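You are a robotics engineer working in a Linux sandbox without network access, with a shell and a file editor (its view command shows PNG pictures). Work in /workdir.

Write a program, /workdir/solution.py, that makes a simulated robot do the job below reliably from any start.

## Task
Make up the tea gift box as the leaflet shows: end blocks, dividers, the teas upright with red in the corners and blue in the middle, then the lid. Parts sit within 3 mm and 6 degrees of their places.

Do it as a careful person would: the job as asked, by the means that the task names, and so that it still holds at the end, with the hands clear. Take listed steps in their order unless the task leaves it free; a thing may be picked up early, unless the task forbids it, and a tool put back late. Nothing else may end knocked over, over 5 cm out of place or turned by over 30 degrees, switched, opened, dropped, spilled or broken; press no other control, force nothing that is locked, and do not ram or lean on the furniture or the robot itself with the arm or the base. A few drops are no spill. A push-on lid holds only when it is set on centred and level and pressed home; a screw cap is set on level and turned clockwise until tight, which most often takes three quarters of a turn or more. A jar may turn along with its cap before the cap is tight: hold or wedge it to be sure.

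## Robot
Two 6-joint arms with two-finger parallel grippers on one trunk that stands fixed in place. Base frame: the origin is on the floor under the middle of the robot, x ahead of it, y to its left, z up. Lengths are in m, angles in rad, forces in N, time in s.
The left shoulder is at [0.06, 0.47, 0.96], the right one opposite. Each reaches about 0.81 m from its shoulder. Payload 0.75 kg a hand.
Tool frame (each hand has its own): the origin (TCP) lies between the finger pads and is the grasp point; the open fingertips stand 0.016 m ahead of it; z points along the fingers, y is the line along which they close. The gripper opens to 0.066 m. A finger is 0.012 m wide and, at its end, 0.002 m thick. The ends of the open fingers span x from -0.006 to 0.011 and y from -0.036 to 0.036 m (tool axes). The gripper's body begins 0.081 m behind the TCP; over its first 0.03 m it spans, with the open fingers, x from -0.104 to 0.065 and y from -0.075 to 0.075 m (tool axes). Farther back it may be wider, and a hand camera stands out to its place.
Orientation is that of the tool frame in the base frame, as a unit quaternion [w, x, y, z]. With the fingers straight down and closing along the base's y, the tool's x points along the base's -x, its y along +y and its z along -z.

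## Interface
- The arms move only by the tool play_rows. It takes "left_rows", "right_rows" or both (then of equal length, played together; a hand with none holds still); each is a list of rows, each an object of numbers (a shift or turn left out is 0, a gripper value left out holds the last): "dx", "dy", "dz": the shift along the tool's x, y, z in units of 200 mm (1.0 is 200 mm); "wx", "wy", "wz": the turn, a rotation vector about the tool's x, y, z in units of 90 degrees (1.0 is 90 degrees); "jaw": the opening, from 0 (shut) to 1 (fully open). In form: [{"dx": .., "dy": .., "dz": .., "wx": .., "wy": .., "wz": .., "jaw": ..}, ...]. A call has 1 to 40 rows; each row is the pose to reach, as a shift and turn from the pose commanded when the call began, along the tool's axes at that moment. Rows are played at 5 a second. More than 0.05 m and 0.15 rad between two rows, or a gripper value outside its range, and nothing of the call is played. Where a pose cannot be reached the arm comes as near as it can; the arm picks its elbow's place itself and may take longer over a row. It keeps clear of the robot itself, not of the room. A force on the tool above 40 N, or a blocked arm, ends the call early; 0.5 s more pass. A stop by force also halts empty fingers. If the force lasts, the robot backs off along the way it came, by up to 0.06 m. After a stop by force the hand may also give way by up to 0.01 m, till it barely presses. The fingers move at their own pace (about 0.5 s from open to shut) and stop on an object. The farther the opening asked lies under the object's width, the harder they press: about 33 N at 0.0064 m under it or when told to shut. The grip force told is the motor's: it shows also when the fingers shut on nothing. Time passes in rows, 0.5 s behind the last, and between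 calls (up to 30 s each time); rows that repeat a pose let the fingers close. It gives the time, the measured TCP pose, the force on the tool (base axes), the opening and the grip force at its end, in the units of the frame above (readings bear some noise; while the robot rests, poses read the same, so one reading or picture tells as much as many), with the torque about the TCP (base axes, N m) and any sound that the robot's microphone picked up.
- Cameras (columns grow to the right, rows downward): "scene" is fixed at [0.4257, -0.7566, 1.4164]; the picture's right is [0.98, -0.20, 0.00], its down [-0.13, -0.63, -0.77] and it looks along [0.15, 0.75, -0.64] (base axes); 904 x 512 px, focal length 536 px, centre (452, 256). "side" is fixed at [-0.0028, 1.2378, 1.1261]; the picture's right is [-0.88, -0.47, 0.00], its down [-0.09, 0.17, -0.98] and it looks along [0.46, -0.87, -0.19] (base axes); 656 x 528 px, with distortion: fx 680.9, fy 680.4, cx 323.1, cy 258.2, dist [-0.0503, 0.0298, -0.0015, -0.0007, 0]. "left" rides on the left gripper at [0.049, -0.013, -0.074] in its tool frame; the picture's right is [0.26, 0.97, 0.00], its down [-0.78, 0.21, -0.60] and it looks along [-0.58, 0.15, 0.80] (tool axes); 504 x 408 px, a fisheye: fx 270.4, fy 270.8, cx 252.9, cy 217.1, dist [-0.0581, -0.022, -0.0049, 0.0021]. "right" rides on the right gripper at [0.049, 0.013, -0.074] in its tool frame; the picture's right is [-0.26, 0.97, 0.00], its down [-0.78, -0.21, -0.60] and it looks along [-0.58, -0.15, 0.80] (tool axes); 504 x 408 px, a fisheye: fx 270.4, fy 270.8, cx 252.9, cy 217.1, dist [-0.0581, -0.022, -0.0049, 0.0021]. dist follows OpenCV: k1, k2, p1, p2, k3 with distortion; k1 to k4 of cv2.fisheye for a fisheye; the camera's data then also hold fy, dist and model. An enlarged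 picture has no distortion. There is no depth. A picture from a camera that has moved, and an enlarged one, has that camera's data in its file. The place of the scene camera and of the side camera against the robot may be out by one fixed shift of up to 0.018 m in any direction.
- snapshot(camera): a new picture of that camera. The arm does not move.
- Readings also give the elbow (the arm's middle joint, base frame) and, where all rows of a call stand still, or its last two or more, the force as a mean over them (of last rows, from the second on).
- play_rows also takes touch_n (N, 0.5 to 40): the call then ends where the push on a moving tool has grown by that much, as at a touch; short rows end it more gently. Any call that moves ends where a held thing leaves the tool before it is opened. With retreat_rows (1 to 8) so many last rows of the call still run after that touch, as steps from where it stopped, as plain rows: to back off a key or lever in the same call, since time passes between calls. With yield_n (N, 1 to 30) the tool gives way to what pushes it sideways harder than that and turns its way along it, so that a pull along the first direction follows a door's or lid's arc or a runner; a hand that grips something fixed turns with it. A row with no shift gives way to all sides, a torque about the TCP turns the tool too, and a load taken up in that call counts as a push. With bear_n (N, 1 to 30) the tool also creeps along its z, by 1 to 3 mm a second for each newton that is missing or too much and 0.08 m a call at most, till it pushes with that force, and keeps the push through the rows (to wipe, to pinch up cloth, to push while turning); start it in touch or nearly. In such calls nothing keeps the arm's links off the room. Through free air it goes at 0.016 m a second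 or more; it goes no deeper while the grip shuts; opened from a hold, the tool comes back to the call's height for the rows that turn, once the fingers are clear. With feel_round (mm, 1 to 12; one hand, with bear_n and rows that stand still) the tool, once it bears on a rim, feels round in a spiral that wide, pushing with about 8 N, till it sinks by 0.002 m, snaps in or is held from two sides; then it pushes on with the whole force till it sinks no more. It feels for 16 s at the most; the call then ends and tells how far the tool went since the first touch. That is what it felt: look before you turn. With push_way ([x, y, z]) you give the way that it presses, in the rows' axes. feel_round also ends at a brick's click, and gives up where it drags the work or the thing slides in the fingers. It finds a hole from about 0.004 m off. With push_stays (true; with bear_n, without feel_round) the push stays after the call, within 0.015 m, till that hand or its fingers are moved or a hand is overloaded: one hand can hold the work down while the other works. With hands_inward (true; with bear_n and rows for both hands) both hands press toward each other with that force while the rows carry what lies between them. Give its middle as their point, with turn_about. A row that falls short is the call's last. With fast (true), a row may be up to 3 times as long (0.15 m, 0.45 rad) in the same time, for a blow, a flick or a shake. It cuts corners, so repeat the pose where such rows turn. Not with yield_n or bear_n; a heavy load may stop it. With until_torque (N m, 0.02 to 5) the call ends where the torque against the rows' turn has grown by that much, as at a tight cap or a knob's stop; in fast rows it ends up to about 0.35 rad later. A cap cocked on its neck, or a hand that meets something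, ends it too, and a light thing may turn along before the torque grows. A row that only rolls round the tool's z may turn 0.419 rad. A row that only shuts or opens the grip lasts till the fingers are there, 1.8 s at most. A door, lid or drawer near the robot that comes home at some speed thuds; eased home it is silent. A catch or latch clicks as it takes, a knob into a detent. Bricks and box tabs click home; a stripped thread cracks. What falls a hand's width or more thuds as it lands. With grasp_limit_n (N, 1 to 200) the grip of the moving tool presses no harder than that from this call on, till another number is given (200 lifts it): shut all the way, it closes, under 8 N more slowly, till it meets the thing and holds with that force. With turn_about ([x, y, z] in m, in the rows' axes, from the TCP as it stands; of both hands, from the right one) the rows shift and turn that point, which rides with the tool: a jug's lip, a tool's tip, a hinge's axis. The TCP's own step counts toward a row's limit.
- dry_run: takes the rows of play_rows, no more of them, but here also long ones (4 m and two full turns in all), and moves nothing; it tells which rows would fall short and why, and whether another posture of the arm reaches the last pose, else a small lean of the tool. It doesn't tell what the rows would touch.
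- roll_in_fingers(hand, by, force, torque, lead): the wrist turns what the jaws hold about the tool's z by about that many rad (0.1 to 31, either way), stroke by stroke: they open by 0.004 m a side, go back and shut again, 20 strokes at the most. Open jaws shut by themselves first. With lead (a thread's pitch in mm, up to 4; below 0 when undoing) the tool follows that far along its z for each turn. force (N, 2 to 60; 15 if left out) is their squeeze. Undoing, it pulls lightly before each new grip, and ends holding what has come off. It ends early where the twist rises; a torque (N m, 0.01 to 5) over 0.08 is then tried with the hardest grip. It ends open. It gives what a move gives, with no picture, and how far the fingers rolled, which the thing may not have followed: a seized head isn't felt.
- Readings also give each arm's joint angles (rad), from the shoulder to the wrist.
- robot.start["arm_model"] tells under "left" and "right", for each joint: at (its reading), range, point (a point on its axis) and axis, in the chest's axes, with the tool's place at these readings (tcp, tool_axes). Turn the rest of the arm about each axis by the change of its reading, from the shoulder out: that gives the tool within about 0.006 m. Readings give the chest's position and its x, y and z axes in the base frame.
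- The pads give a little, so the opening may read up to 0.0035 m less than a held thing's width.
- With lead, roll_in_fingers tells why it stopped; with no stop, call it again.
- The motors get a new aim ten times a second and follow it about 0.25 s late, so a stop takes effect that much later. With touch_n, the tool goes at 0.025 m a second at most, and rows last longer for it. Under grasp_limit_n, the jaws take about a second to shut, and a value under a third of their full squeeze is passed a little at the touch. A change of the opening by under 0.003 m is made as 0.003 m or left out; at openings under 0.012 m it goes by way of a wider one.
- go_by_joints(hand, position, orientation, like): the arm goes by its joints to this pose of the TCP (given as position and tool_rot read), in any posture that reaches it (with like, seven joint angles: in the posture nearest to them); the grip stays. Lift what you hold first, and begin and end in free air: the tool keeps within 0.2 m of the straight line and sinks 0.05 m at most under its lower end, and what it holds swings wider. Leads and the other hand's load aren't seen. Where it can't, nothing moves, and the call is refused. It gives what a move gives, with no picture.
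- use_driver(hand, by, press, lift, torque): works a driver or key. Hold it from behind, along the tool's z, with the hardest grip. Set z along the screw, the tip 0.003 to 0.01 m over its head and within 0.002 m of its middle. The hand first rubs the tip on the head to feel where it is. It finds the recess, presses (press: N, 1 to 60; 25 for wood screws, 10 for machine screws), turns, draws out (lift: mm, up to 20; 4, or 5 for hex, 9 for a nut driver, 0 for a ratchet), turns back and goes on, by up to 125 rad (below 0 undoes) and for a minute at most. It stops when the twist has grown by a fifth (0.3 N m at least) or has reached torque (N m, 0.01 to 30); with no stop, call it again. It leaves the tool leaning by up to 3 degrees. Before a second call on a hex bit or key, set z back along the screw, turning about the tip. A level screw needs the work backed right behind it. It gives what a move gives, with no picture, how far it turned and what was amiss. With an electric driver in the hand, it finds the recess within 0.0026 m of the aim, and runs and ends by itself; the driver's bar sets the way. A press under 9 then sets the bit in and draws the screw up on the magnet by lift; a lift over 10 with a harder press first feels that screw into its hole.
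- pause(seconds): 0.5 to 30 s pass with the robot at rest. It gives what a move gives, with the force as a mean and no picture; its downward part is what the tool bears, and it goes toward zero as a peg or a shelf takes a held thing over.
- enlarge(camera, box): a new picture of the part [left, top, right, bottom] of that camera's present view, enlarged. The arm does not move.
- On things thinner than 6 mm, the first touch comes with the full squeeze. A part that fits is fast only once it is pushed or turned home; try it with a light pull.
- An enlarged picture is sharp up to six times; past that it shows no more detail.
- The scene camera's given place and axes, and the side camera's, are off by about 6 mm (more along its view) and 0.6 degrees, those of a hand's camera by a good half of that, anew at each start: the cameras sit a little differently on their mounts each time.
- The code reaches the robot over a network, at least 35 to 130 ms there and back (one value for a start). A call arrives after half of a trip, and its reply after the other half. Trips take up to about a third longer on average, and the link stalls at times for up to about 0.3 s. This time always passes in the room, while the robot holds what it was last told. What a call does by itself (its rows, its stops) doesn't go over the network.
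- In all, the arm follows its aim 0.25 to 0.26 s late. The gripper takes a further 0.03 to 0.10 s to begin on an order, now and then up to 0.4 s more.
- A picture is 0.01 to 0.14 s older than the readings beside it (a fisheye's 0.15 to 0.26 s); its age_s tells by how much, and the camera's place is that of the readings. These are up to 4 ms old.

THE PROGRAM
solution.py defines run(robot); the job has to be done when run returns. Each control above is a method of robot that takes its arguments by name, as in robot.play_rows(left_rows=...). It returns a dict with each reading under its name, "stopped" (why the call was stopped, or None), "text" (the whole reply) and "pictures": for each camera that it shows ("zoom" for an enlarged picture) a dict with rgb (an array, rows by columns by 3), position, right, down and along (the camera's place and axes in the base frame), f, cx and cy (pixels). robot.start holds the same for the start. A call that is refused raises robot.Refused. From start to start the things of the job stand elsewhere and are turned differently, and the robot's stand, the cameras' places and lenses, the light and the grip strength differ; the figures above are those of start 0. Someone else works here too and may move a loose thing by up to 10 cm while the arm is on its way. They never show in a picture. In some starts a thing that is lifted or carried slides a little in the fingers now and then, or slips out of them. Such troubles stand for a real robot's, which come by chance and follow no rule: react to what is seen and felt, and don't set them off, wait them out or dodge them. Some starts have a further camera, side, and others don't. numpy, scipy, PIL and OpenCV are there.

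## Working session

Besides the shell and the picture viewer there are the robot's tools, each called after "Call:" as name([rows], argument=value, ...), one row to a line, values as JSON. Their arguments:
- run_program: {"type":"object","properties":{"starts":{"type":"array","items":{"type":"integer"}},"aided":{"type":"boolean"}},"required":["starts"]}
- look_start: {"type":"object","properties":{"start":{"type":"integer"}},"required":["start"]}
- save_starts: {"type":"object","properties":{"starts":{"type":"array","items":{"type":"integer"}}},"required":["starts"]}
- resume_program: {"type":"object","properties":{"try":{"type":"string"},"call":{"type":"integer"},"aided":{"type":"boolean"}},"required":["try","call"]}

Start 0 reads:
time: 0.0
left_position: [0.3231, 0.1431, 1.0375]
left_tool_rot: [-0.004, 0.003, 1.0, 0.007]
left_ft_force: [-0.6, 0.1, -0.3]
left_torque: [0.01, 0.03, -0.01]
left_opening: 0.0659
left_grip_force: 0.2
left_joint angles: [0.894, 0.216, 0.0, 1.365, -0.002, 1.578, 0.888]
left_elbow: [0.1369, 0.3739, 1.2399]
right_position: [0.3223, -0.142, 1.0146]
right_tool_rot: [-0.004, -0.002, 1.0, -0.005]
right_ft_force: [0.1, 0.2, 0.0]
right_torque: [-0.02, 0.02, -0.04]
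right_opening: 0.0659
right_grip_force: 0.2
right_joint angles: [0.895, 0.222, 0.0, 1.433, 0.002, 1.501, 0.89]
right_elbow: [0.1369, -0.373, 1.24]
chest position: [-0.0001, 0.0001, 0.9601]
chest axes: [[1.0, -0.0004, 0.0], [0.0004, 1.0, 0.0], [0.0, 0.0, 1.0]]
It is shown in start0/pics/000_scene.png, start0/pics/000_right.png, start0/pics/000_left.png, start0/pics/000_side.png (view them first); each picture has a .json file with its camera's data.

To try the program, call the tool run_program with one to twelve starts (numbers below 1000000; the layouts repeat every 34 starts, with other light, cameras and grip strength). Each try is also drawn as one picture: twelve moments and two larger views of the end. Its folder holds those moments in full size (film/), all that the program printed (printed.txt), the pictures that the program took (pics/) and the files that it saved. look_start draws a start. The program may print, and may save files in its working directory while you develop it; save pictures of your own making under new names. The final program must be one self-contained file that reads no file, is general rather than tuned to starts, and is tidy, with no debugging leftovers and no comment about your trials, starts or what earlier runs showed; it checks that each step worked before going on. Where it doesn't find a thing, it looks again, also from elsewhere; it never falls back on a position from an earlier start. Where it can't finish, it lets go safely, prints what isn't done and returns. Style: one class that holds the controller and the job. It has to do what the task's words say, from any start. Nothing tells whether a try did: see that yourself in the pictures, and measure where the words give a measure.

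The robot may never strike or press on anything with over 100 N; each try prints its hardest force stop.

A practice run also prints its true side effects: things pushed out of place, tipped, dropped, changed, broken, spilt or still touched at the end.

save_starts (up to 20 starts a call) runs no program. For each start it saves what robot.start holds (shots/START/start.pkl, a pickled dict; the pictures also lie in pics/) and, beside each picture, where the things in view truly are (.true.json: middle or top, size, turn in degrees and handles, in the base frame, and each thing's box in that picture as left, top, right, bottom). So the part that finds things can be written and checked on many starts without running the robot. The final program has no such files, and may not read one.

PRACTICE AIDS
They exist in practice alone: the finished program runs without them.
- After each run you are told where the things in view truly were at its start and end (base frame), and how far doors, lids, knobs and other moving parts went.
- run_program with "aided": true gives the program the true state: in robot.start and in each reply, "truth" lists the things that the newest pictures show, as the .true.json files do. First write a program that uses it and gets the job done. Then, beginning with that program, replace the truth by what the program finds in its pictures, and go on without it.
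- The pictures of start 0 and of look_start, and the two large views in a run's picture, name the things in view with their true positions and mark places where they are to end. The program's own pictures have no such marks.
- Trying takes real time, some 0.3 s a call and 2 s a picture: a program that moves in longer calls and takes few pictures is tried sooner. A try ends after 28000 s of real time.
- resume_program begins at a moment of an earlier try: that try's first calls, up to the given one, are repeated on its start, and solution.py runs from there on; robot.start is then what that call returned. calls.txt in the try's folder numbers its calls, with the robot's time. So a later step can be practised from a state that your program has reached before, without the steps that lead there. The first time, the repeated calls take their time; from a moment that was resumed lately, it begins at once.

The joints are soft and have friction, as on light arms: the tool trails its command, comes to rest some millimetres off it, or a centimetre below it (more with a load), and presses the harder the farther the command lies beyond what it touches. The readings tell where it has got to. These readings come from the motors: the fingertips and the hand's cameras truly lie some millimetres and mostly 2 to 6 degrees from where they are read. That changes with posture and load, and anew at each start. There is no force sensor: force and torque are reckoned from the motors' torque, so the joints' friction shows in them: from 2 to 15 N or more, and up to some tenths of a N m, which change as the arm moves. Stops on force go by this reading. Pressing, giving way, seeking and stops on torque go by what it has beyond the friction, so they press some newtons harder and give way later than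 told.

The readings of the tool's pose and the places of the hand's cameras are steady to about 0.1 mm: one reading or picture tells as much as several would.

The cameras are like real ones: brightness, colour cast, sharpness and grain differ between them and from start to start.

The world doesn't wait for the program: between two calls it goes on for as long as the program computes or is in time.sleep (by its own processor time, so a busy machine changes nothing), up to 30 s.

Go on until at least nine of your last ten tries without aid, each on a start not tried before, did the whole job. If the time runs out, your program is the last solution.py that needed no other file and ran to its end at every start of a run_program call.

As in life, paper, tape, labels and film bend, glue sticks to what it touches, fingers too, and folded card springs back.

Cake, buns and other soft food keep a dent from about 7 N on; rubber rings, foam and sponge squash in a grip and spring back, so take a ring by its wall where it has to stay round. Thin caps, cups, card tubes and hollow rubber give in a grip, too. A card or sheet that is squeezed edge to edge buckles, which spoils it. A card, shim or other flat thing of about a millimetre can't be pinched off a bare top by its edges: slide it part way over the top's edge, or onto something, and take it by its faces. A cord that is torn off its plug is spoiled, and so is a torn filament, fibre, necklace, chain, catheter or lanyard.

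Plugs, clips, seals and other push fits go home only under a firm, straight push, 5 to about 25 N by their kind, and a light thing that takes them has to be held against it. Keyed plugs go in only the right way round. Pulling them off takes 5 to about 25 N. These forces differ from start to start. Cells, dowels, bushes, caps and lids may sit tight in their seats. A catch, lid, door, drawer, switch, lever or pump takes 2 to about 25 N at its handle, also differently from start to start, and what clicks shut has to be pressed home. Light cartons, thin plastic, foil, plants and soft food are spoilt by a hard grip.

```bash
cd /workdir; ls -laR . | head -50; cat start0/pics/*.json; nproc; free -g; python3 -c "import cv2, scipy, numpy; print(cv2.__version__, scipy.__version__, numpy.__version__)"; python3 --version; pip list 2>/dev/null
```

```text
.:
total 16
drwxr-xr-x  4 agent agent 4096 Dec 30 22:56 .
drwxr-xr-x 22 root  root  4096 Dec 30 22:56 ..
drwxr-xr-x  2 agent agent 4096 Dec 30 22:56 pics
drwxr-xr-x  3 agent agent 4096 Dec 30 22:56 start0

./pics:
total 8
drwxr-xr-x 2 agent agent 4096 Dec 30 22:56 .
drwxr-xr-x 4 agent agent 4096 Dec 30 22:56 ..

./start0:
total 12
drwxr-xr-x 3 agent agent 4096 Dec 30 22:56 .
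drwxr-xr-x 4 agent agent 4096 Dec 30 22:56 ..
drwxr-xr-x 2 agent agent 4096 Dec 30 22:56 pics

./start0/pics:
total 1744
drwxr-xr-x 2 agent agent   4096 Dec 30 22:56 .
drwxr-xr-x 3 agent agent   4096 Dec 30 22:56 ..
-rw-r--r-- 1 agent agent    270 Jan  1  1970 000_left.json
-rw-r--r-- 1 agent agent 309216 Jan  1  1970 000_left.png
-rw-r--r-- 1 agent agent    274 Jan  1  1970 000_right.json
-rw-r--r-- 1 agent agent 316773 Jan  1  1970 000_right.png
-rw-r--r-- 1 agent agent    198 Jan  1  1970 000_scene.json
-rw-r--r-- 1 agent agent 657540 Jan  1  1970 000_scene.png
-rw-r--r-- 1 agent agent    279 Jan  1  1970 000_side.json
-rw-r--r-- 1 agent agent 469157 Jan  1  1970 000_side.png
{"position": [0.2746, 0.13, 1.112], "right": [-0.252, 0.9676, 0.0171], "down": [0.7824, 0.1932, 0.592], "along": [0.5696, 0.1625, -0.8057], "f": 270.4, "cx": 252.9, "cy": 217.1, "fy": 270.8, "dist": [-0.0581, -0.022, -0.0049, 0.0021], "model": "fisheye", "age_s": 0.225}{"position": [0.274, -0.129, 1.0885], "right": [0.2517, 0.9677, -0.0115], "down": [0.7831, -0.1967, 0.59], "along": [0.5687, -0.1574, -0.8073], "f": 270.4, "cx": 252.9, "cy": 217.1, "fy": 270.8, "dist": [-0.0581, -0.022, -0.0049, 0.0021], "model": "fisheye", "age_s": 0.195}{"position": [0.4257, -0.7566, 1.4164], "right": [0.9795, -0.2013, 0.0], "down": [-0.1286, -0.6259, -0.7692], "along": [0.1548, 0.7535, -0.639], "f": 535.5, "cx": 452.0, "cy": 256.0, "age_s": 0.067}{"position": [-0.0028, 1.2378, 1.1261], "right": [-0.8823, -0.4707, 0.0], "down": [-0.0899, 0.1686, -0.9816], "along": [0.4621, -0.866, -0.1911], "f": 680.9, "cx": 323.1, "cy": 258.2, "fy": 680.4, "dist": [-0.0503, 0.0298, -0.0015, -0.0007, 0], "model": "radial", "age_s": 0.104}2
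               total        used        free      shared  buff/cache   available
Mem:               3           0           3           0           0           3
Swap:              0           0           0
4.12.0 1.16.1 2.3.5
Python 3.13.15
```

View /workdir/start0/pics/000_scene.png

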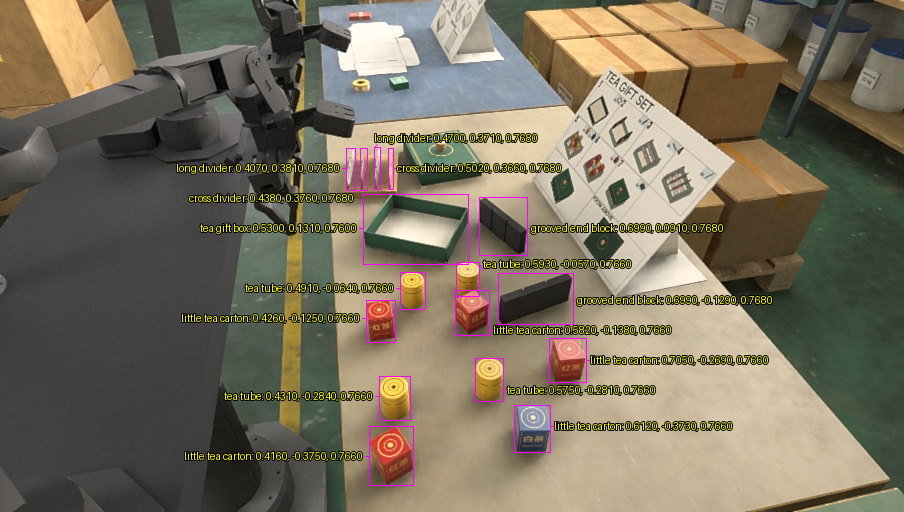

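View /workdir/start0/pics/000_right.png

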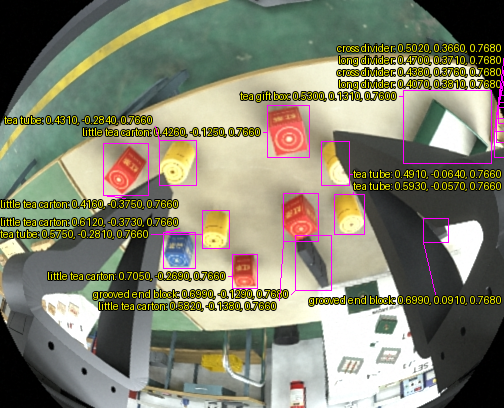

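View /workdir/start0/pics/000_left.png

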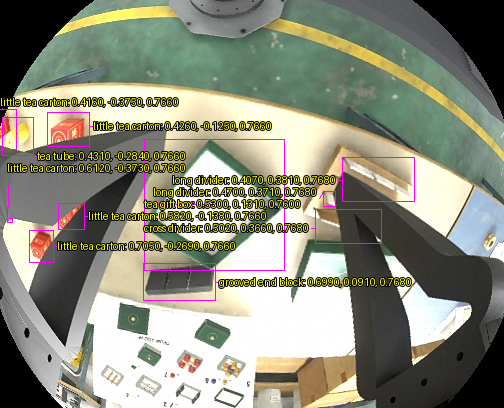

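View /workdir/start0/pics/000_side.png

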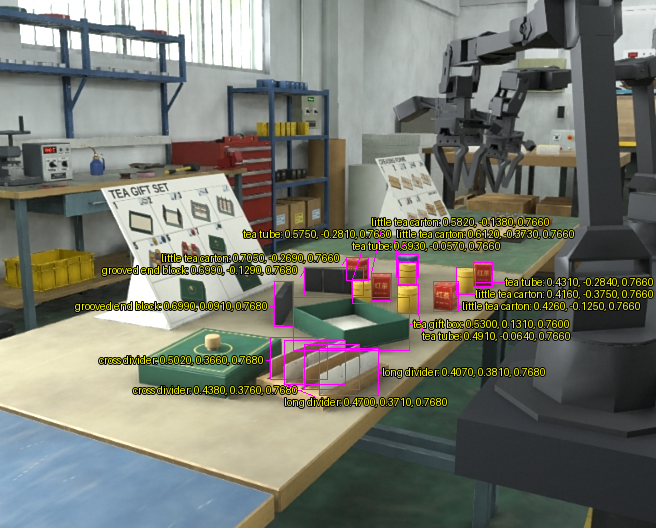

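Call:
save_starts(starts=[0,1,2,3,4,5,6,7,8,9,10,11,12,13,14,15,16,17,18,19])

```text
shots/0: start.pkl, pics/000_scene.true.json, pics/000_right.true.json, pics/000_left.true.json, pics/000_side.true.json
shots/1: start.pkl, pics/000_scene.true.json, pics/000_right.true.json, pics/000_left.true.json, pics/000_side.true.json
shots/2: start.pkl, pics/000_scene.true.json, pics/000_right.true.json, pics/000_left.true.json, pics/000_side.true.json
shots/3: start.pkl, pics/000_scene.true.json, pics/000_right.true.json, pics/000_left.true.json, pics/000_side.true.json
shots/4: start.pkl, pics/000_scene.true.json, pics/000_right.true.json, pics/000_left.true.json, pics/000_side.true.json
shots/5: start.pkl, pics/000_scene.true.json, pics/000_right.true.json, pics/000_left.true.json, pics/000_side.true.json
shots/6: start.pkl, pics/000_scene.true.json, pics/000_right.true.json, pics/000_left.true.json, pics/000_side.true.json
shots/7: start.pkl, pics/000_scene.true.json, pics/000_right.true.json, pics/000_left.true.json, pics/000_side.true.json
shots/8: start.pkl, pics/000_scene.true.json, pics/000_right.true.json, pics/000_left.true.json, pics/000_side.true.json
shots/9: start.pkl, pics/000_scene.true.json, pics/000_right.true.json, pics/000_left.true.json, pics/000_side.true.json
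shots/10: start.pkl, pics/000_scene.true.json, pics/000_right.true.json, pics/000_left.true.json, pics/000_side.true.json
shots/11: start.pkl, pics/000_scene.true.json, pics/000_right.true.json, pics/000_left.true.json, pics/000_side.true.json
shots/12: start.pkl, pics/000_scene.true.json, pics/000_right.true.json, pics/000_left.true.json, pics/000_side.true.json
shots/13: start.pkl, pics/000_scene.true.json, pics/000_right.true.json, pics/000_left.true.json, pics/000_side.true.json
shots/14: start.pkl, pics/000_scene.true.json, pics/000_right.true.json, pics/000_left.true.json, pics/000_side.true.json
shots/15: start.pkl, pics/000_scene.true.json, pics/000_right.true.json, pics/000_left.true.json, pics/000_side.true.json
shots/16: start.pkl, pics/000_scene.true.json, pics/000_right.true.json, pics/000_left.true.json, pics/000_side.true.json
shots/17: start.pkl, pics/000_scene.true.json, pics/000_right.true.json, pics/000_left.true.json, pics/000_side.true.json
shots/18: start.pkl, pics/000_scene.true.json, pics/000_right.true.json, pics/000_left.true.json, pics/000_side.true.json
shots/19: start.pkl, pics/000_scene.true.json, pics/000_right.true.json, pics/000_left.true.json, pics/000_side.true.json
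```

```bash
cd /workdir; ls -R shots | head -40; cat shots/0/pics/*scene*.true.json
```

```text
shots:
0
1
10
11
12
13
14
15
16
17
18
19
2
3
4
5
6
7
8
9

shots/0:
pics
start.pkl

shots/0/pics:
000_left.json
000_left.png
000_left.true.json
000_right.json
000_right.png
000_right.true.json
000_scene.json
000_scene.png
000_scene.true.json
000_side.json
000_side.png
000_side.true.json

{"time_s": 0.0, "things": [{"name": "tea gift box", "centre": [0.53, 0.131, 0.76], "size": [0.177, 0.145, 0.04], "yaw": -30.0, "tilt": 0, "foot_top_z": [0.74, 0.78], "box": [363, 194, 468, 264]}, {"name": "grooved end block", "centre": [0.699, 0.091, 0.768], "size": [0.016, 0.137, 0.056], "yaw": 22.0, "tilt": 0, "foot_top_z": [0.74, 0.796], "box": [479, 197, 527, 255]}, {"name": "grooved end block", "centre": [0.699, -0.129, 0.768], "size": [0.016, 0.137, 0.056], "yaw": -76.0, "tilt": 0, "foot_top_z": [0.74, 0.796], "box": [498, 273, 573, 324]}, {"name": "long divider", "centre": [0.407, 0.381, 0.768], "size": [0.148, 0.003, 0.036], "yaw": -99.0, "tilt": 0, "foot_top_z": [0.75, 0.786], "box": [346, 148, 355, 190]}, {"name": "cross divider", "centre": [0.438, 0.376, 0.768], "size": [0.137, 0.003, 0.036], "yaw": -99.0, "tilt": 0, "foot_top_z": [0.75, 0.786], "box": [360, 148, 367, 190]}, {"name": "long divider", "centre": [0.47, 0.371, 0.768], "size": [0.148, 0.003, 0.036], "yaw": -99.0, "tilt": 0, "foot_top_z": [0.75, 0.786], "box": [374, 147, 380, 189]}, {"name": "cross divider", "centre": [0.502, 0.366, 0.768], "size": [0.137, 0.003, 0.036], "yaw": -99.0, "tilt": 0, "foot_top_z": [0.75, 0.786], "box": [388, 148, 393, 189]}, {"name": "little tea carton", "centre": [0.416, -0.375, 0.766], "size": [0.041, 0.041, 0.053], "yaw": -68.0, "tilt": 0, "foot_top_z": [0.74, 0.793], "box": [369, 426, 413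, 485]}, {"name": "tea tube", "centre": [0.593, -0.057, 0.766], "size": [0.041, 0.041, 0.053], "yaw": 158.0, "tilt": 0, "foot_top_z": [0.74, 0.793], "box": [456, 262, 479, 296]}, {"name": "little tea carton", "centre": [0.705, -0.269, 0.766], "size": [0.041, 0.041, 0.053], "yaw": 84.0, "tilt": 0, "foot_top_z": [0.74, 0.793], "box": [549, 338, 586, 382]}, {"name": "tea tube", "centre": [0.491, -0.064, 0.766], "size": [0.041, 0.041, 0.053], "yaw": -93.0, "tilt": 0, "foot_top_z": [0.74, 0.793], "box": [400, 272, 425, 309]}, {"name": "little tea carton", "centre": [0.612, -0.373, 0.766], "size": [0.041, 0.041, 0.053], "yaw": -101.0, "tilt": 0, "foot_top_z": [0.74, 0.793], "box": [514, 405, 550, 452]}, {"name": "tea tube", "centre": [0.575, -0.281, 0.766], "size": [0.041, 0.041, 0.053], "yaw": 64.0, "tilt": 0, "foot_top_z": [0.74, 0.793], "box": [475, 358, 503, 401]}, {"name": "little tea carton", "centre": [0.426, -0.125, 0.766], "size": [0.041, 0.041, 0.053], "yaw": 89.0, "tilt": 0, "foot_top_z": [0.74, 0.793], "box": [366, 300, 395, 342]}, {"name": "tea tube", "centre": [0.431, -0.284, 0.766], "size": [0.041, 0.041, 0.053], "yaw": 129.0, "tilt": 0, "foot_top_z": [0.74, 0.793], "box": [379, 376, 410, 420]}, {"name": "little tea carton", "centre": [0.582, -0.138, 0.766], "size": [0.041, 0.041, 0.053], "yaw": -157.0, "tilt": 0, "foot_top_z": [0.74, 0.793], "box": [455, 290, 489, 335]}]}
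```

Call:
save_starts(starts=[20,21,22,23,24,25,26,27,28,29,30,31,32,33,34,35,36,37,38,39])

```text
shots/20: start.pkl, pics/000_scene.true.json, pics/000_right.true.json, pics/000_left.true.json, pics/000_side.true.json
shots/21: start.pkl, pics/000_scene.true.json, pics/000_right.true.json, pics/000_left.true.json, pics/000_side.true.json
shots/22: start.pkl, pics/000_scene.true.json, pics/000_right.true.json, pics/000_left.true.json, pics/000_side.true.json
shots/23: start.pkl, pics/000_scene.true.json, pics/000_right.true.json, pics/000_left.true.json, pics/000_side.true.json
shots/24: start.pkl, pics/000_scene.true.json, pics/000_right.true.json, pics/000_left.true.json, pics/000_side.true.json
shots/25: start.pkl, pics/000_scene.true.json, pics/000_right.true.json, pics/000_left.true.json, pics/000_side.true.json
shots/26: start.pkl, pics/000_scene.true.json, pics/000_right.true.json, pics/000_left.true.json, pics/000_side.true.json
shots/27: start.pkl, pics/000_scene.true.json, pics/000_right.true.json, pics/000_left.true.json, pics/000_side.true.json
shots/28: start.pkl, pics/000_scene.true.json, pics/000_right.true.json, pics/000_left.true.json, pics/000_side.true.json
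shots/29: start.pkl, pics/000_scene.true.json, pics/000_right.true.json, pics/000_left.true.json, pics/000_side.true.json
shots/30: start.pkl, pics/000_scene.true.json, pics/000_right.true.json, pics/000_left.true.json, pics/000_side.true.json
shots/31: start.pkl, pics/000_scene.true.json, pics/000_right.true.json, pics/000_left.true.json, pics/000_side.true.json
shots/32: start.pkl, pics/000_scene.true.json, pics/000_right.true.json, pics/000_left.true.json, pics/000_side.true.json
shots/33: start.pkl, pics/000_scene.true.json, pics/000_right.true.json, pics/000_left.true.json, pics/000_side.true.json
shots/34: start.pkl, pics/000_scene.true.json, pics/000_right.true.json, pics/000_left.true.json, pics/000_side.true.json
shots/35: start.pkl, pics/000_scene.true.json, pics/000_right.true.json, pics/000_left.true.json, pics/000_side.true.json
shots/36: start.pkl, pics/000_scene.true.json, pics/000_right.true.json, pics/000_left.true.json, pics/000_side.true.json
shots/37: start.pkl, pics/000_scene.true.json, pics/000_right.true.json, pics/000_left.true.json, pics/000_side.true.json
shots/38: start.pkl, pics/000_scene.true.json, pics/000_right.true.json, pics/000_left.true.json, pics/000_side.true.json
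shots/39: start.pkl, pics/000_scene.true.json, pics/000_right.true.json, pics/000_left.true.json, pics/000_side.true.json
```

```bash
cd /workdir; cat > t_info.py <<'E'
import pickle, json, numpy as np
s=pickle.load(open('shots/0/start.pkl','rb'))
for k,v in s.items():
    if k=='pictures':
        for c,p in v.items(): print(c,{a:(b if a!='rgb' else b.shape) for a,b in p.items()})
    else: print(k,repr(v))
E
python3 t_info.py
```

```text
stopped None
text 'time: 0.0\nleft_position: [0.3231, 0.1431, 1.0375]\nleft_tool_rot: [-0.004, 0.003, 1.0, 0.007]\nleft_ft_force: [-0.6, 0.1, -0.3]\nleft_torque: [0.01, 0.03, -0.01]\nleft_opening: 0.0659\nleft_grip_force: 0.2\nleft_joint angles: [0.894, 0.216, 0.0, 1.365, -0.002, 1.578, 0.888]\nleft_elbow: [0.1369, 0.3739, 1.2399]\nright_position: [0.3223, -0.142, 1.0146]\nright_tool_rot: [-0.004, -0.002, 1.0, -0.005]\nright_ft_force: [0.1, 0.2, 0.0]\nright_torque: [-0.02, 0.02, -0.04]\nright_opening: 0.0659\nright_grip_force: 0.2\nright_joint angles: [0.895, 0.222, 0.0, 1.433, 0.002, 1.501, 0.89]\nright_elbow: [0.1369, -0.373, 1.24]\nchest position: [-0.0001, 0.0001, 0.9601]\nchest axes: [[1.0, -0.0004, 0.0], [0.0004, 1.0, 0.0], [0.0, 0.0, 1.0]]'
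time 0.0
left_position [0.3231, 0.1431, 1.0375]
left_tool_rot [-0.004, 0.003, 1.0, 0.007]
left_ft_force [-0.6, 0.1, -0.3]
left_torque [0.01, 0.03, -0.01]
left_opening 0.0659
left_grip_force 0.2
left_joint angles [0.894, 0.216, 0.0, 1.365, -0.002, 1.578, 0.888]
left_elbow [0.1369, 0.3739, 1.2399]
right_position [0.3223, -0.142, 1.0146]
right_tool_rot [-0.004, -0.002, 1.0, -0.005]
right_ft_force [0.1, 0.2, 0.0]
right_torque [-0.02, 0.02, -0.04]
right_opening 0.0659
right_grip_force 0.2
right_joint angles [0.895, 0.222, 0.0, 1.433, 0.002, 1.501, 0.89]
right_elbow [0.1369, -0.373, 1.24]
chest position [-0.0001, 0.0001, 0.9601]
chest axes [[1.0, -0.0004, 0.0], [0.0004, 1.0, 0.0], [0.0, 0.0, 1.0]]
scene {'position': array([ 0.4257, -0.7566,  1.4164]), 'right': array([ 0.9795, -0.2013,  0.    ]), 'down': array([-0.1286, -0.6259, -0.7692]), 'along': array([ 0.1548,  0.7535, -0.639 ]), 'f': 535.5, 'cx': 452.0, 'cy': 256.0, 'age_s': 0.067, 'rgb': (512, 904, 3)}
right {'position': array([ 0.274 , -0.129 ,  1.0885]), 'right': array([ 0.2517,  0.9677, -0.0115]), 'down': array([ 0.7831, -0.1967,  0.59  ]), 'along': array([ 0.5687, -0.1574, -0.8073]), 'f': 270.4, 'cx': 252.9, 'cy': 217.1, 'fy': 270.8, 'dist': array([-0.0581, -0.022 , -0.0049,  0.0021]), 'model': 'fisheye', 'age_s': 0.195, 'rgb': (408, 504, 3)}
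left {'position': array([0.2746, 0.13  , 1.112 ]), 'right': array([-0.252 ,  0.9676,  0.0171]), 'down': array([0.7824, 0.1932, 0.592 ]), 'along': array([ 0.5696,  0.1625, -0.8057]), 'f': 270.4, 'cx': 252.9, 'cy': 217.1, 'fy': 270.8, 'dist': array([-0.0581, -0.022 , -0.0049,  0.0021]), 'model': 'fisheye', 'age_s': 0.225, 'rgb': (408, 504, 3)}
side {'position': array([-0.0028,  1.2378,  1.1261]), 'right': array([-0.8823, -0.4707,  0.    ]), 'down': array([-0.0899,  0.1686, -0.9816]), 'along': array([ 0.4621, -0.866 , -0.1911]), 'f': 680.9, 'cx': 323.1, 'cy': 258.2, 'fy': 680.4, 'dist': array([-0.0503,  0.0298, -0.0015, -0.0007,  0.    ]), 'model': 'radial', 'age_s': 0.104, 'rgb': (528, 656, 3)}
arm_model {'left': {'at': [0.89343, 0.21677, 0.0, 1.36432, -0.00122, 1.5769, 0.88837], 'range': [[-3.05433, 3.05433], [-1.81514, 1.22173], [0.0, 0.0], [0.03491, 3.10669], [-3.05433, 3.05433], [-1.8326, 2.19911], [-3.05433, 3.05433]], 'point': [[0.06, 0.47, -0.048], [0.06, 0.47, 0.0], [0.06, 0.47, 0.0], [0.1369, 0.3744, 0.2802], [0.2622, 0.2186, 0.2781], [0.3249, 0.1407, 0.2771], [0.3239, 0.1421, 0.1724]], 'axis': [[0.0, 0.0, -1.0], [0.7792, 0.6268, 0.0], [0.0, 0.0, 0.0], [0.7792, 0.6268, 0.0], [-0.6267, 0.7792, 0.0102], [0.7792, 0.6267, 0.0012], [0.0093, -0.0135, 0.9999]], 'slides': [False, False, False, False, False, False, False], 'tcp': [0.3231, 0.1434, 0.0774], 'tool_axes': [[-1.0, 0.0043, 0.0086], [0.0044, 0.9999, 0.0134], [-0.0085, 0.0135, -0.9999]]}, 'right': {'at': [0.8957, 0.22148, 0.0, 1.43326, 0.00157, 1.50116, 0.89099], 'range': [[-3.05433, 3.05433], [-1.81514, 1.22173], [0.0, 0.0], [0.03491, 3.10669], [-3.05433, 3.05433], [-1.8326, 2.19911], [-3.05433, 3.05433]], 'point': [[0.06, -0.47, -0.0481], [0.06, -0.47, 0.0], [0.06, -0.47, 0.0], [0.1375, -0.3732, 0.2796], [0.262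, -0.2176, 0.2628], [0.3243, -0.1398, 0.2544], [0.3232, -0.1409, 0.1497]], 'axis': [[0.0, 0.0, 1.0], [-0.7807, 0.6249, 0.0], [0.0, 0.0, 0.0], [-0.7807, 0.6249, 0.0], [0.6227, 0.7779, -0.0839], [-0.7806, 0.625, 0.0016], [-0.0103, -0.0102, -0.9999]], 'slides': [False, False, False, False, False, False, False], 'tcp': [0.3223, -0.1418, 0.0547], 'tool_axes': [[-0.9999, -0.0039, 0.0095], [-0.004, 0.9999, -0.0102], [-0.0095, -0.0102, -0.9999]]}}
```

```bash
cd /workdir; mkdir -p v; cat > t_mont.py <<'E'
import pickle, json, numpy as np, cv2
for g in range(0,36,6):
    ims=[]
    for i in range(g,g+6):
        s=pickle.load(open(f'shots/{i}/start.pkl','rb'))
        im=s['pictures']['scene']['rgb'][:,:,::-1].copy()
        cv2.putText(im,str(i),(10,30),0,1,(0,255,255),2)
        ims.append(cv2.resize(im,(904,512)))
        p=s['pictures']['scene']
        print(i,list(s['pictures']),p['rgb'].shape,p['position'],p['along'],p['f'],p.get('model'),s['left_position'],s['right_position'],s['chest position'], s['pictures']['left']['rgb'].shape, s['pictures']['left']['f'])
    cv2.imwrite(f'v/m{g}.png',np.vstack([np.hstack(ims[k:k+2]) for k in (0,2,4)]))
E
python3 t_mont.py
```

```text
0 ['scene', 'right', 'left', 'side'] (512, 904, 3) [ 0.4257 -0.7566  1.4164] [ 0.1548  0.7535 -0.639 ] 535.5 None [0.3231, 0.1431, 1.0375] [0.3223, -0.142, 1.0146] [-0.0001, 0.0001, 0.9601] (408, 504, 3) 270.4
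1 ['scene', 'right', 'left', 'side'] (512, 904, 3) [1.0516 0.8304 1.7583] [-0.4699 -0.5475 -0.6925] 666.6 None [0.3434, 0.2385, 1.0419] [0.4304, -0.7461, 0.9486] [-0.0001, 0.0001, 0.9599] (408, 504, 3) 270.4
2 ['scene', 'right', 'left', 'side'] (512, 904, 3) [ 0.7483 -0.6799  1.5606] [-0.3406  0.594  -0.7288] 538.9 None [0.3573, 0.2169, 1.054] [0.3216, -0.1445, 1.0051] [-0.0, -0.0, 0.96] (408, 504, 3) 270.4
3 ['scene', 'right', 'left', 'side'] (512, 904, 3) [0.936  0.4705 1.5599] [-0.488  -0.4164 -0.7671] 460.8 None [0.3146, 0.1608, 1.0667] [0.3741, -0.1821, 1.0037] [0.0, -0.0001, 0.96] (408, 504, 3) 270.4
4 ['scene', 'right', 'left', 'side'] (512, 904, 3) [ 0.1193 -0.7984  1.4059] [ 0.3577  0.6812 -0.6387] 600.8 None [0.2788, 0.0731, 1.0464] [0.3103, -0.1689, 1.0525] [0.0, -0.0, 0.96] (408, 504, 3) 270.4
5 ['scene', 'right', 'left', 'side'] (512, 904, 3) [-0.1696 -0.688   1.7237] [ 0.536   0.4548 -0.7113] 682.5 None [0.3271, 0.1311, 0.998] [0.4192, -0.7623, 0.9823] [0.0, -0.0, 0.9601] (408, 504, 3) 270.4
6 ['scene', 'right', 'left', 'side'] (512, 904, 3) [-0.0311 -0.9396  1.9223] [ 0.279   0.5575 -0.7819] 703.4 None [0.3507, 0.0294, 0.9768] [0.4127, -0.4043, 1.0024] [0.0002, -0.0, 0.9602] (408, 504, 3) 270.4
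7 ['scene', 'right', 'left', 'side'] (512, 904, 3) [ 0.1231 -0.646   1.7162] [ 0.2209  0.4762 -0.8511] 567.3 None [0.3458, 0.0697, 1.0151] [0.3673, -0.1981, 1.0367] [-0.0001, -0.0001, 0.9598] (408, 504, 3) 270.4
8 ['scene', 'right', 'left', 'side'] (512, 904, 3) [ 0.0215 -0.4837  1.7722] [ 0.3941  0.387  -0.8336] 685.5 None [0.3337, 0.1152, 0.9988] [0.375, -0.2496, 1.0122] [0.0001, -0.0, 0.9598] (408, 504, 3) 270.4
9 ['scene', 'right', 'left', 'side'] (512, 904, 3) [-0.2342 -0.8012  1.8238] [ 0.4199  0.559  -0.715 ] 703.4 None [0.3388, 0.1001, 1.0195] [0.3795, -0.252, 0.9807] [0.0001, -0.0, 0.96] (408, 504, 3) 270.4
10 ['scene', 'right', 'left', 'side'] (512, 904, 3) [ 0.1944 -1.1686  1.6931] [ 0.1714  0.7596 -0.6274] 703.4 None [0.3749, 0.182, 0.9756] [0.2818, -0.0633, 1.0446] [0.0001, 0.0, 0.96] (408, 504, 3) 270.4
11 ['scene', 'right', 'left', 'side'] (512, 904, 3) [0.0179 1.1007 1.5663] [ 0.377  -0.7448 -0.5506] 703.4 None [0.3682, 0.2627, 1.0011] [0.2823, -0.0497, 0.9539] [-0.0002, 0.0001, 0.9601] (408, 504, 3) 270.4
12 ['scene', 'right', 'left', 'side'] (512, 904, 3) [ 0.1918 -0.7589  1.5232] [ 0.2159  0.6358 -0.741 ] 550.0 None [0.3213, 0.1472, 1.0259] [0.3559, -0.2182, 1.0727] [0.0002, -0.0001, 0.96] (408, 504, 3) 270.4
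13 ['scene', 'right', 'left', 'side'] (512, 904, 3) [-0.1021 -0.5468  1.8229] [ 0.4504  0.4403 -0.7767] 703.4 None [0.3659, 0.2021, 1.0474] [0.3583, -0.6742, 0.9942] [-0.0002, -0.0001, 0.96] (408, 504, 3) 270.4
14 ['scene', 'right', 'left', 'side'] (512, 904, 3) [ 0.0429 -0.8587  1.7252] [ 0.2697  0.5832 -0.7662] 565.5 None [0.36, 0.2111, 1.0353] [0.4386, -0.7351, 0.9479] [0.0001, 0.0, 0.9602] (408, 504, 3) 270.4
15 ['scene', 'right', 'left', 'side'] (512, 904, 3) [-0.0508 -1.3505  1.9461] [ 0.2542  0.7294 -0.6351] 703.4 None [0.33, 0.126, 1.0352] [0.3252, -0.1365, 1.0377] [-0.0001, -0.0001, 0.96] (408, 504, 3) 270.4
16 ['scene', 'right', 'left', 'side'] (512, 904, 3) [0.8155 0.6962 1.491 ] [-0.4016 -0.5706 -0.7164] 500.2 None [0.3747, 0.1841, 0.977] [0.3323, -0.118, 1.0455] [-0.0001, -0.0001, 0.9598] (408, 504, 3) 270.4
17 ['scene', 'right', 'left', 'side'] (512, 904, 3) [-0.1579 -1.2613  2.0251] [ 0.2889  0.6694 -0.6845] 703.4 None [0.3511, 0.0249, 0.9994] [0.4307, -0.3862, 1.0268] [-0.0001, -0.0001, 0.96] (408, 504, 3) 270.4
18 ['scene', 'right', 'left', 'side'] (512, 904, 3) [1.0158 0.5808 1.5095] [-0.5588 -0.4338 -0.7068] 510.4 None [0.4064, 0.3356, 1.0005] [0.3405, -0.0882, 0.975] [-0.0002, -0.0001, 0.9602] (408, 504, 3) 270.4
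19 ['scene', 'right', 'left', 'side'] (512, 904, 3) [ 0.1331 -0.8737  1.4894] [ 0.3236  0.6717 -0.6665] 557.3 None [0.2739, 0.0917, 1.0715] [0.3718, -0.2426, 1.0335] [0.0, 0.0, 0.9602] (408, 504, 3) 270.4
20 ['scene', 'right', 'left', 'side'] (512, 904, 3) [-0.0168  0.1265  1.6315] [ 0.4073 -0.3175 -0.8563] 516.7 None [0.2847, 0.0485, 1.0764] [0.3693, -0.2842, 1.0542] [-0.0, -0.0001, 0.96] (408, 504, 3) 270.4
21 ['scene', 'right', 'left', 'side'] (512, 904, 3) [0.3624 0.8609 1.464 ] [ 0.1234 -0.7537 -0.6455] 525.7 None [0.3509, 0.226, 1.0729] [0.2671, -0.1096, 1.0637] [-0.0, -0.0, 0.9601] (408, 504, 3) 270.4
22 ['scene', 'right', 'left', 'side'] (512, 904, 3) [ 0.0882 -0.7518  1.7303] [ 0.2182  0.5797 -0.7851] 530.9 None [0.3717, 0.3165, 1.0815] [0.386, -0.6263, 0.9852] [0.0001, 0.0001, 0.9601] (408, 504, 3) 270.4
23 ['scene', 'right', 'left', 'side'] (512, 904, 3) [ 0.2563 -0.6097  1.7284] [ 0.1786  0.5408 -0.822 ] 589.6 None [0.3763, 0.179, 0.9816] [0.3195, -0.1503, 1.0592] [-0.0, 0.0, 0.9601] (408, 504, 3) 270.4
24 ['scene', 'right', 'left', 'side'] (512, 904, 3) [ 0.6708 -0.7044  1.4824] [-0.2776  0.6811 -0.6776] 541.7 None [0.3502, 0.2274, 1.0584] [0.2785, -0.072, 0.953] [-0.0, 0.0, 0.9601] (408, 504, 3) 270.4
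25 ['scene', 'right', 'left', 'side'] (512, 904, 3) [0.2383 0.8228 1.4786] [ 0.2949 -0.6882 -0.6629] 523.1 None [0.3489, 0.2287, 1.0364] [0.2846, -0.045, 1.0518] [-0.0001, -0.0001, 0.96] (408, 504, 3) 270.4
26 ['scene', 'right', 'left', 'side'] (512, 904, 3) [0.1935 0.8545 1.4229] [ 0.2799 -0.7445 -0.6061] 527.7 None [0.3044, 0.1811, 1.0661] [0.3464, -0.0657, 1.0256] [0.0003, -0.0001, 0.96] (408, 504, 3) 270.4
27 ['scene', 'right', 'left', 'side'] (512, 904, 3) [ 1.1624 -0.21    1.5713] [-0.6621  0.3117 -0.6816] 659.0 None [0.3917, 0.2561, 1.0323] [0.3489, -0.0496, 0.9981] [-0.0001, 0.0002, 0.96] (408, 504, 3) 270.4
28 ['scene', 'right', 'left', 'side'] (512, 904, 3) [ 0.4678 -0.6811  1.5874] [-0.1185  0.6366 -0.762 ] 491.1 None [0.3722, 0.1879, 1.0231] [0.2678, -0.108, 1.0763] [0.0, -0.0, 0.9599] (408, 504, 3) 270.4
29 ['scene', 'right', 'left', 'side'] (512, 904, 3) [-0.1726  1.1116  2.1346] [ 0.3591 -0.6226 -0.6953] 703.4 None [0.3357, 0.1078, 1.011] [0.3551, -0.2197, 1.069] [0.0001, 0.0001, 0.96] (408, 504, 3) 270.4
30 ['scene', 'right', 'left', 'side'] (512, 904, 3) [-0.1835  0.3936  1.4703] [ 0.5839 -0.4595 -0.6692] 659.1 None [0.3844, 0.161, 0.9765] [0.3649, -0.2023, 1.0345] [0.0, 0.0001, 0.9599] (408, 504, 3) 270.4
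31 ['scene', 'right', 'left', 'side'] (512, 904, 3) [0.358  0.8883 1.4474] [ 0.0837 -0.7795 -0.6208] 575.5 None [0.273, 0.0945, 1.0561] [0.3686, -0.1949, 1.018] [0.0, 0.0, 0.9598] (408, 504, 3) 270.4
32 ['scene', 'right', 'left', 'side'] (512, 904, 3) [ 0.3518 -0.7328  1.682 ] [ 0.1291  0.542  -0.8304] 579.2 None [0.3323, 0.1193, 1.0218] [0.342, -0.2389, 1.0069] [0.0, -0.0001, 0.9599] (408, 504, 3) 270.4
33 ['scene', 'right', 'left', 'side'] (512, 904, 3) [-0.0719  0.7237  1.8568] [ 0.3651 -0.5372 -0.7603] 703.4 None [0.3218, 0.1458, 1.016] [0.3696, -0.1934, 1.0098] [0.0, 0.0001, 0.9599] (408, 504, 3) 270.4
34 ['scene', 'right', 'left', 'side'] (512, 904, 3) [ 0.2741 -0.7521  1.7608] [ 0.1674  0.6109 -0.7738] 627.7 None [0.319, 0.1533, 1.0527] [0.345, -0.6947, 1.0589] [0.0, -0.0001, 0.9601] (408, 504, 3) 270.4
35 ['scene', 'right', 'left', 'side'] (512, 904, 3) [1.1523 0.489  1.9205] [-0.5062 -0.2957 -0.8101] 694.2 None [0.3711, 0.2393, 0.9854] [0.3338, -0.1136, 1.0415] [0.0001, 0.0001, 0.96] (408, 504, 3) 270.4
```

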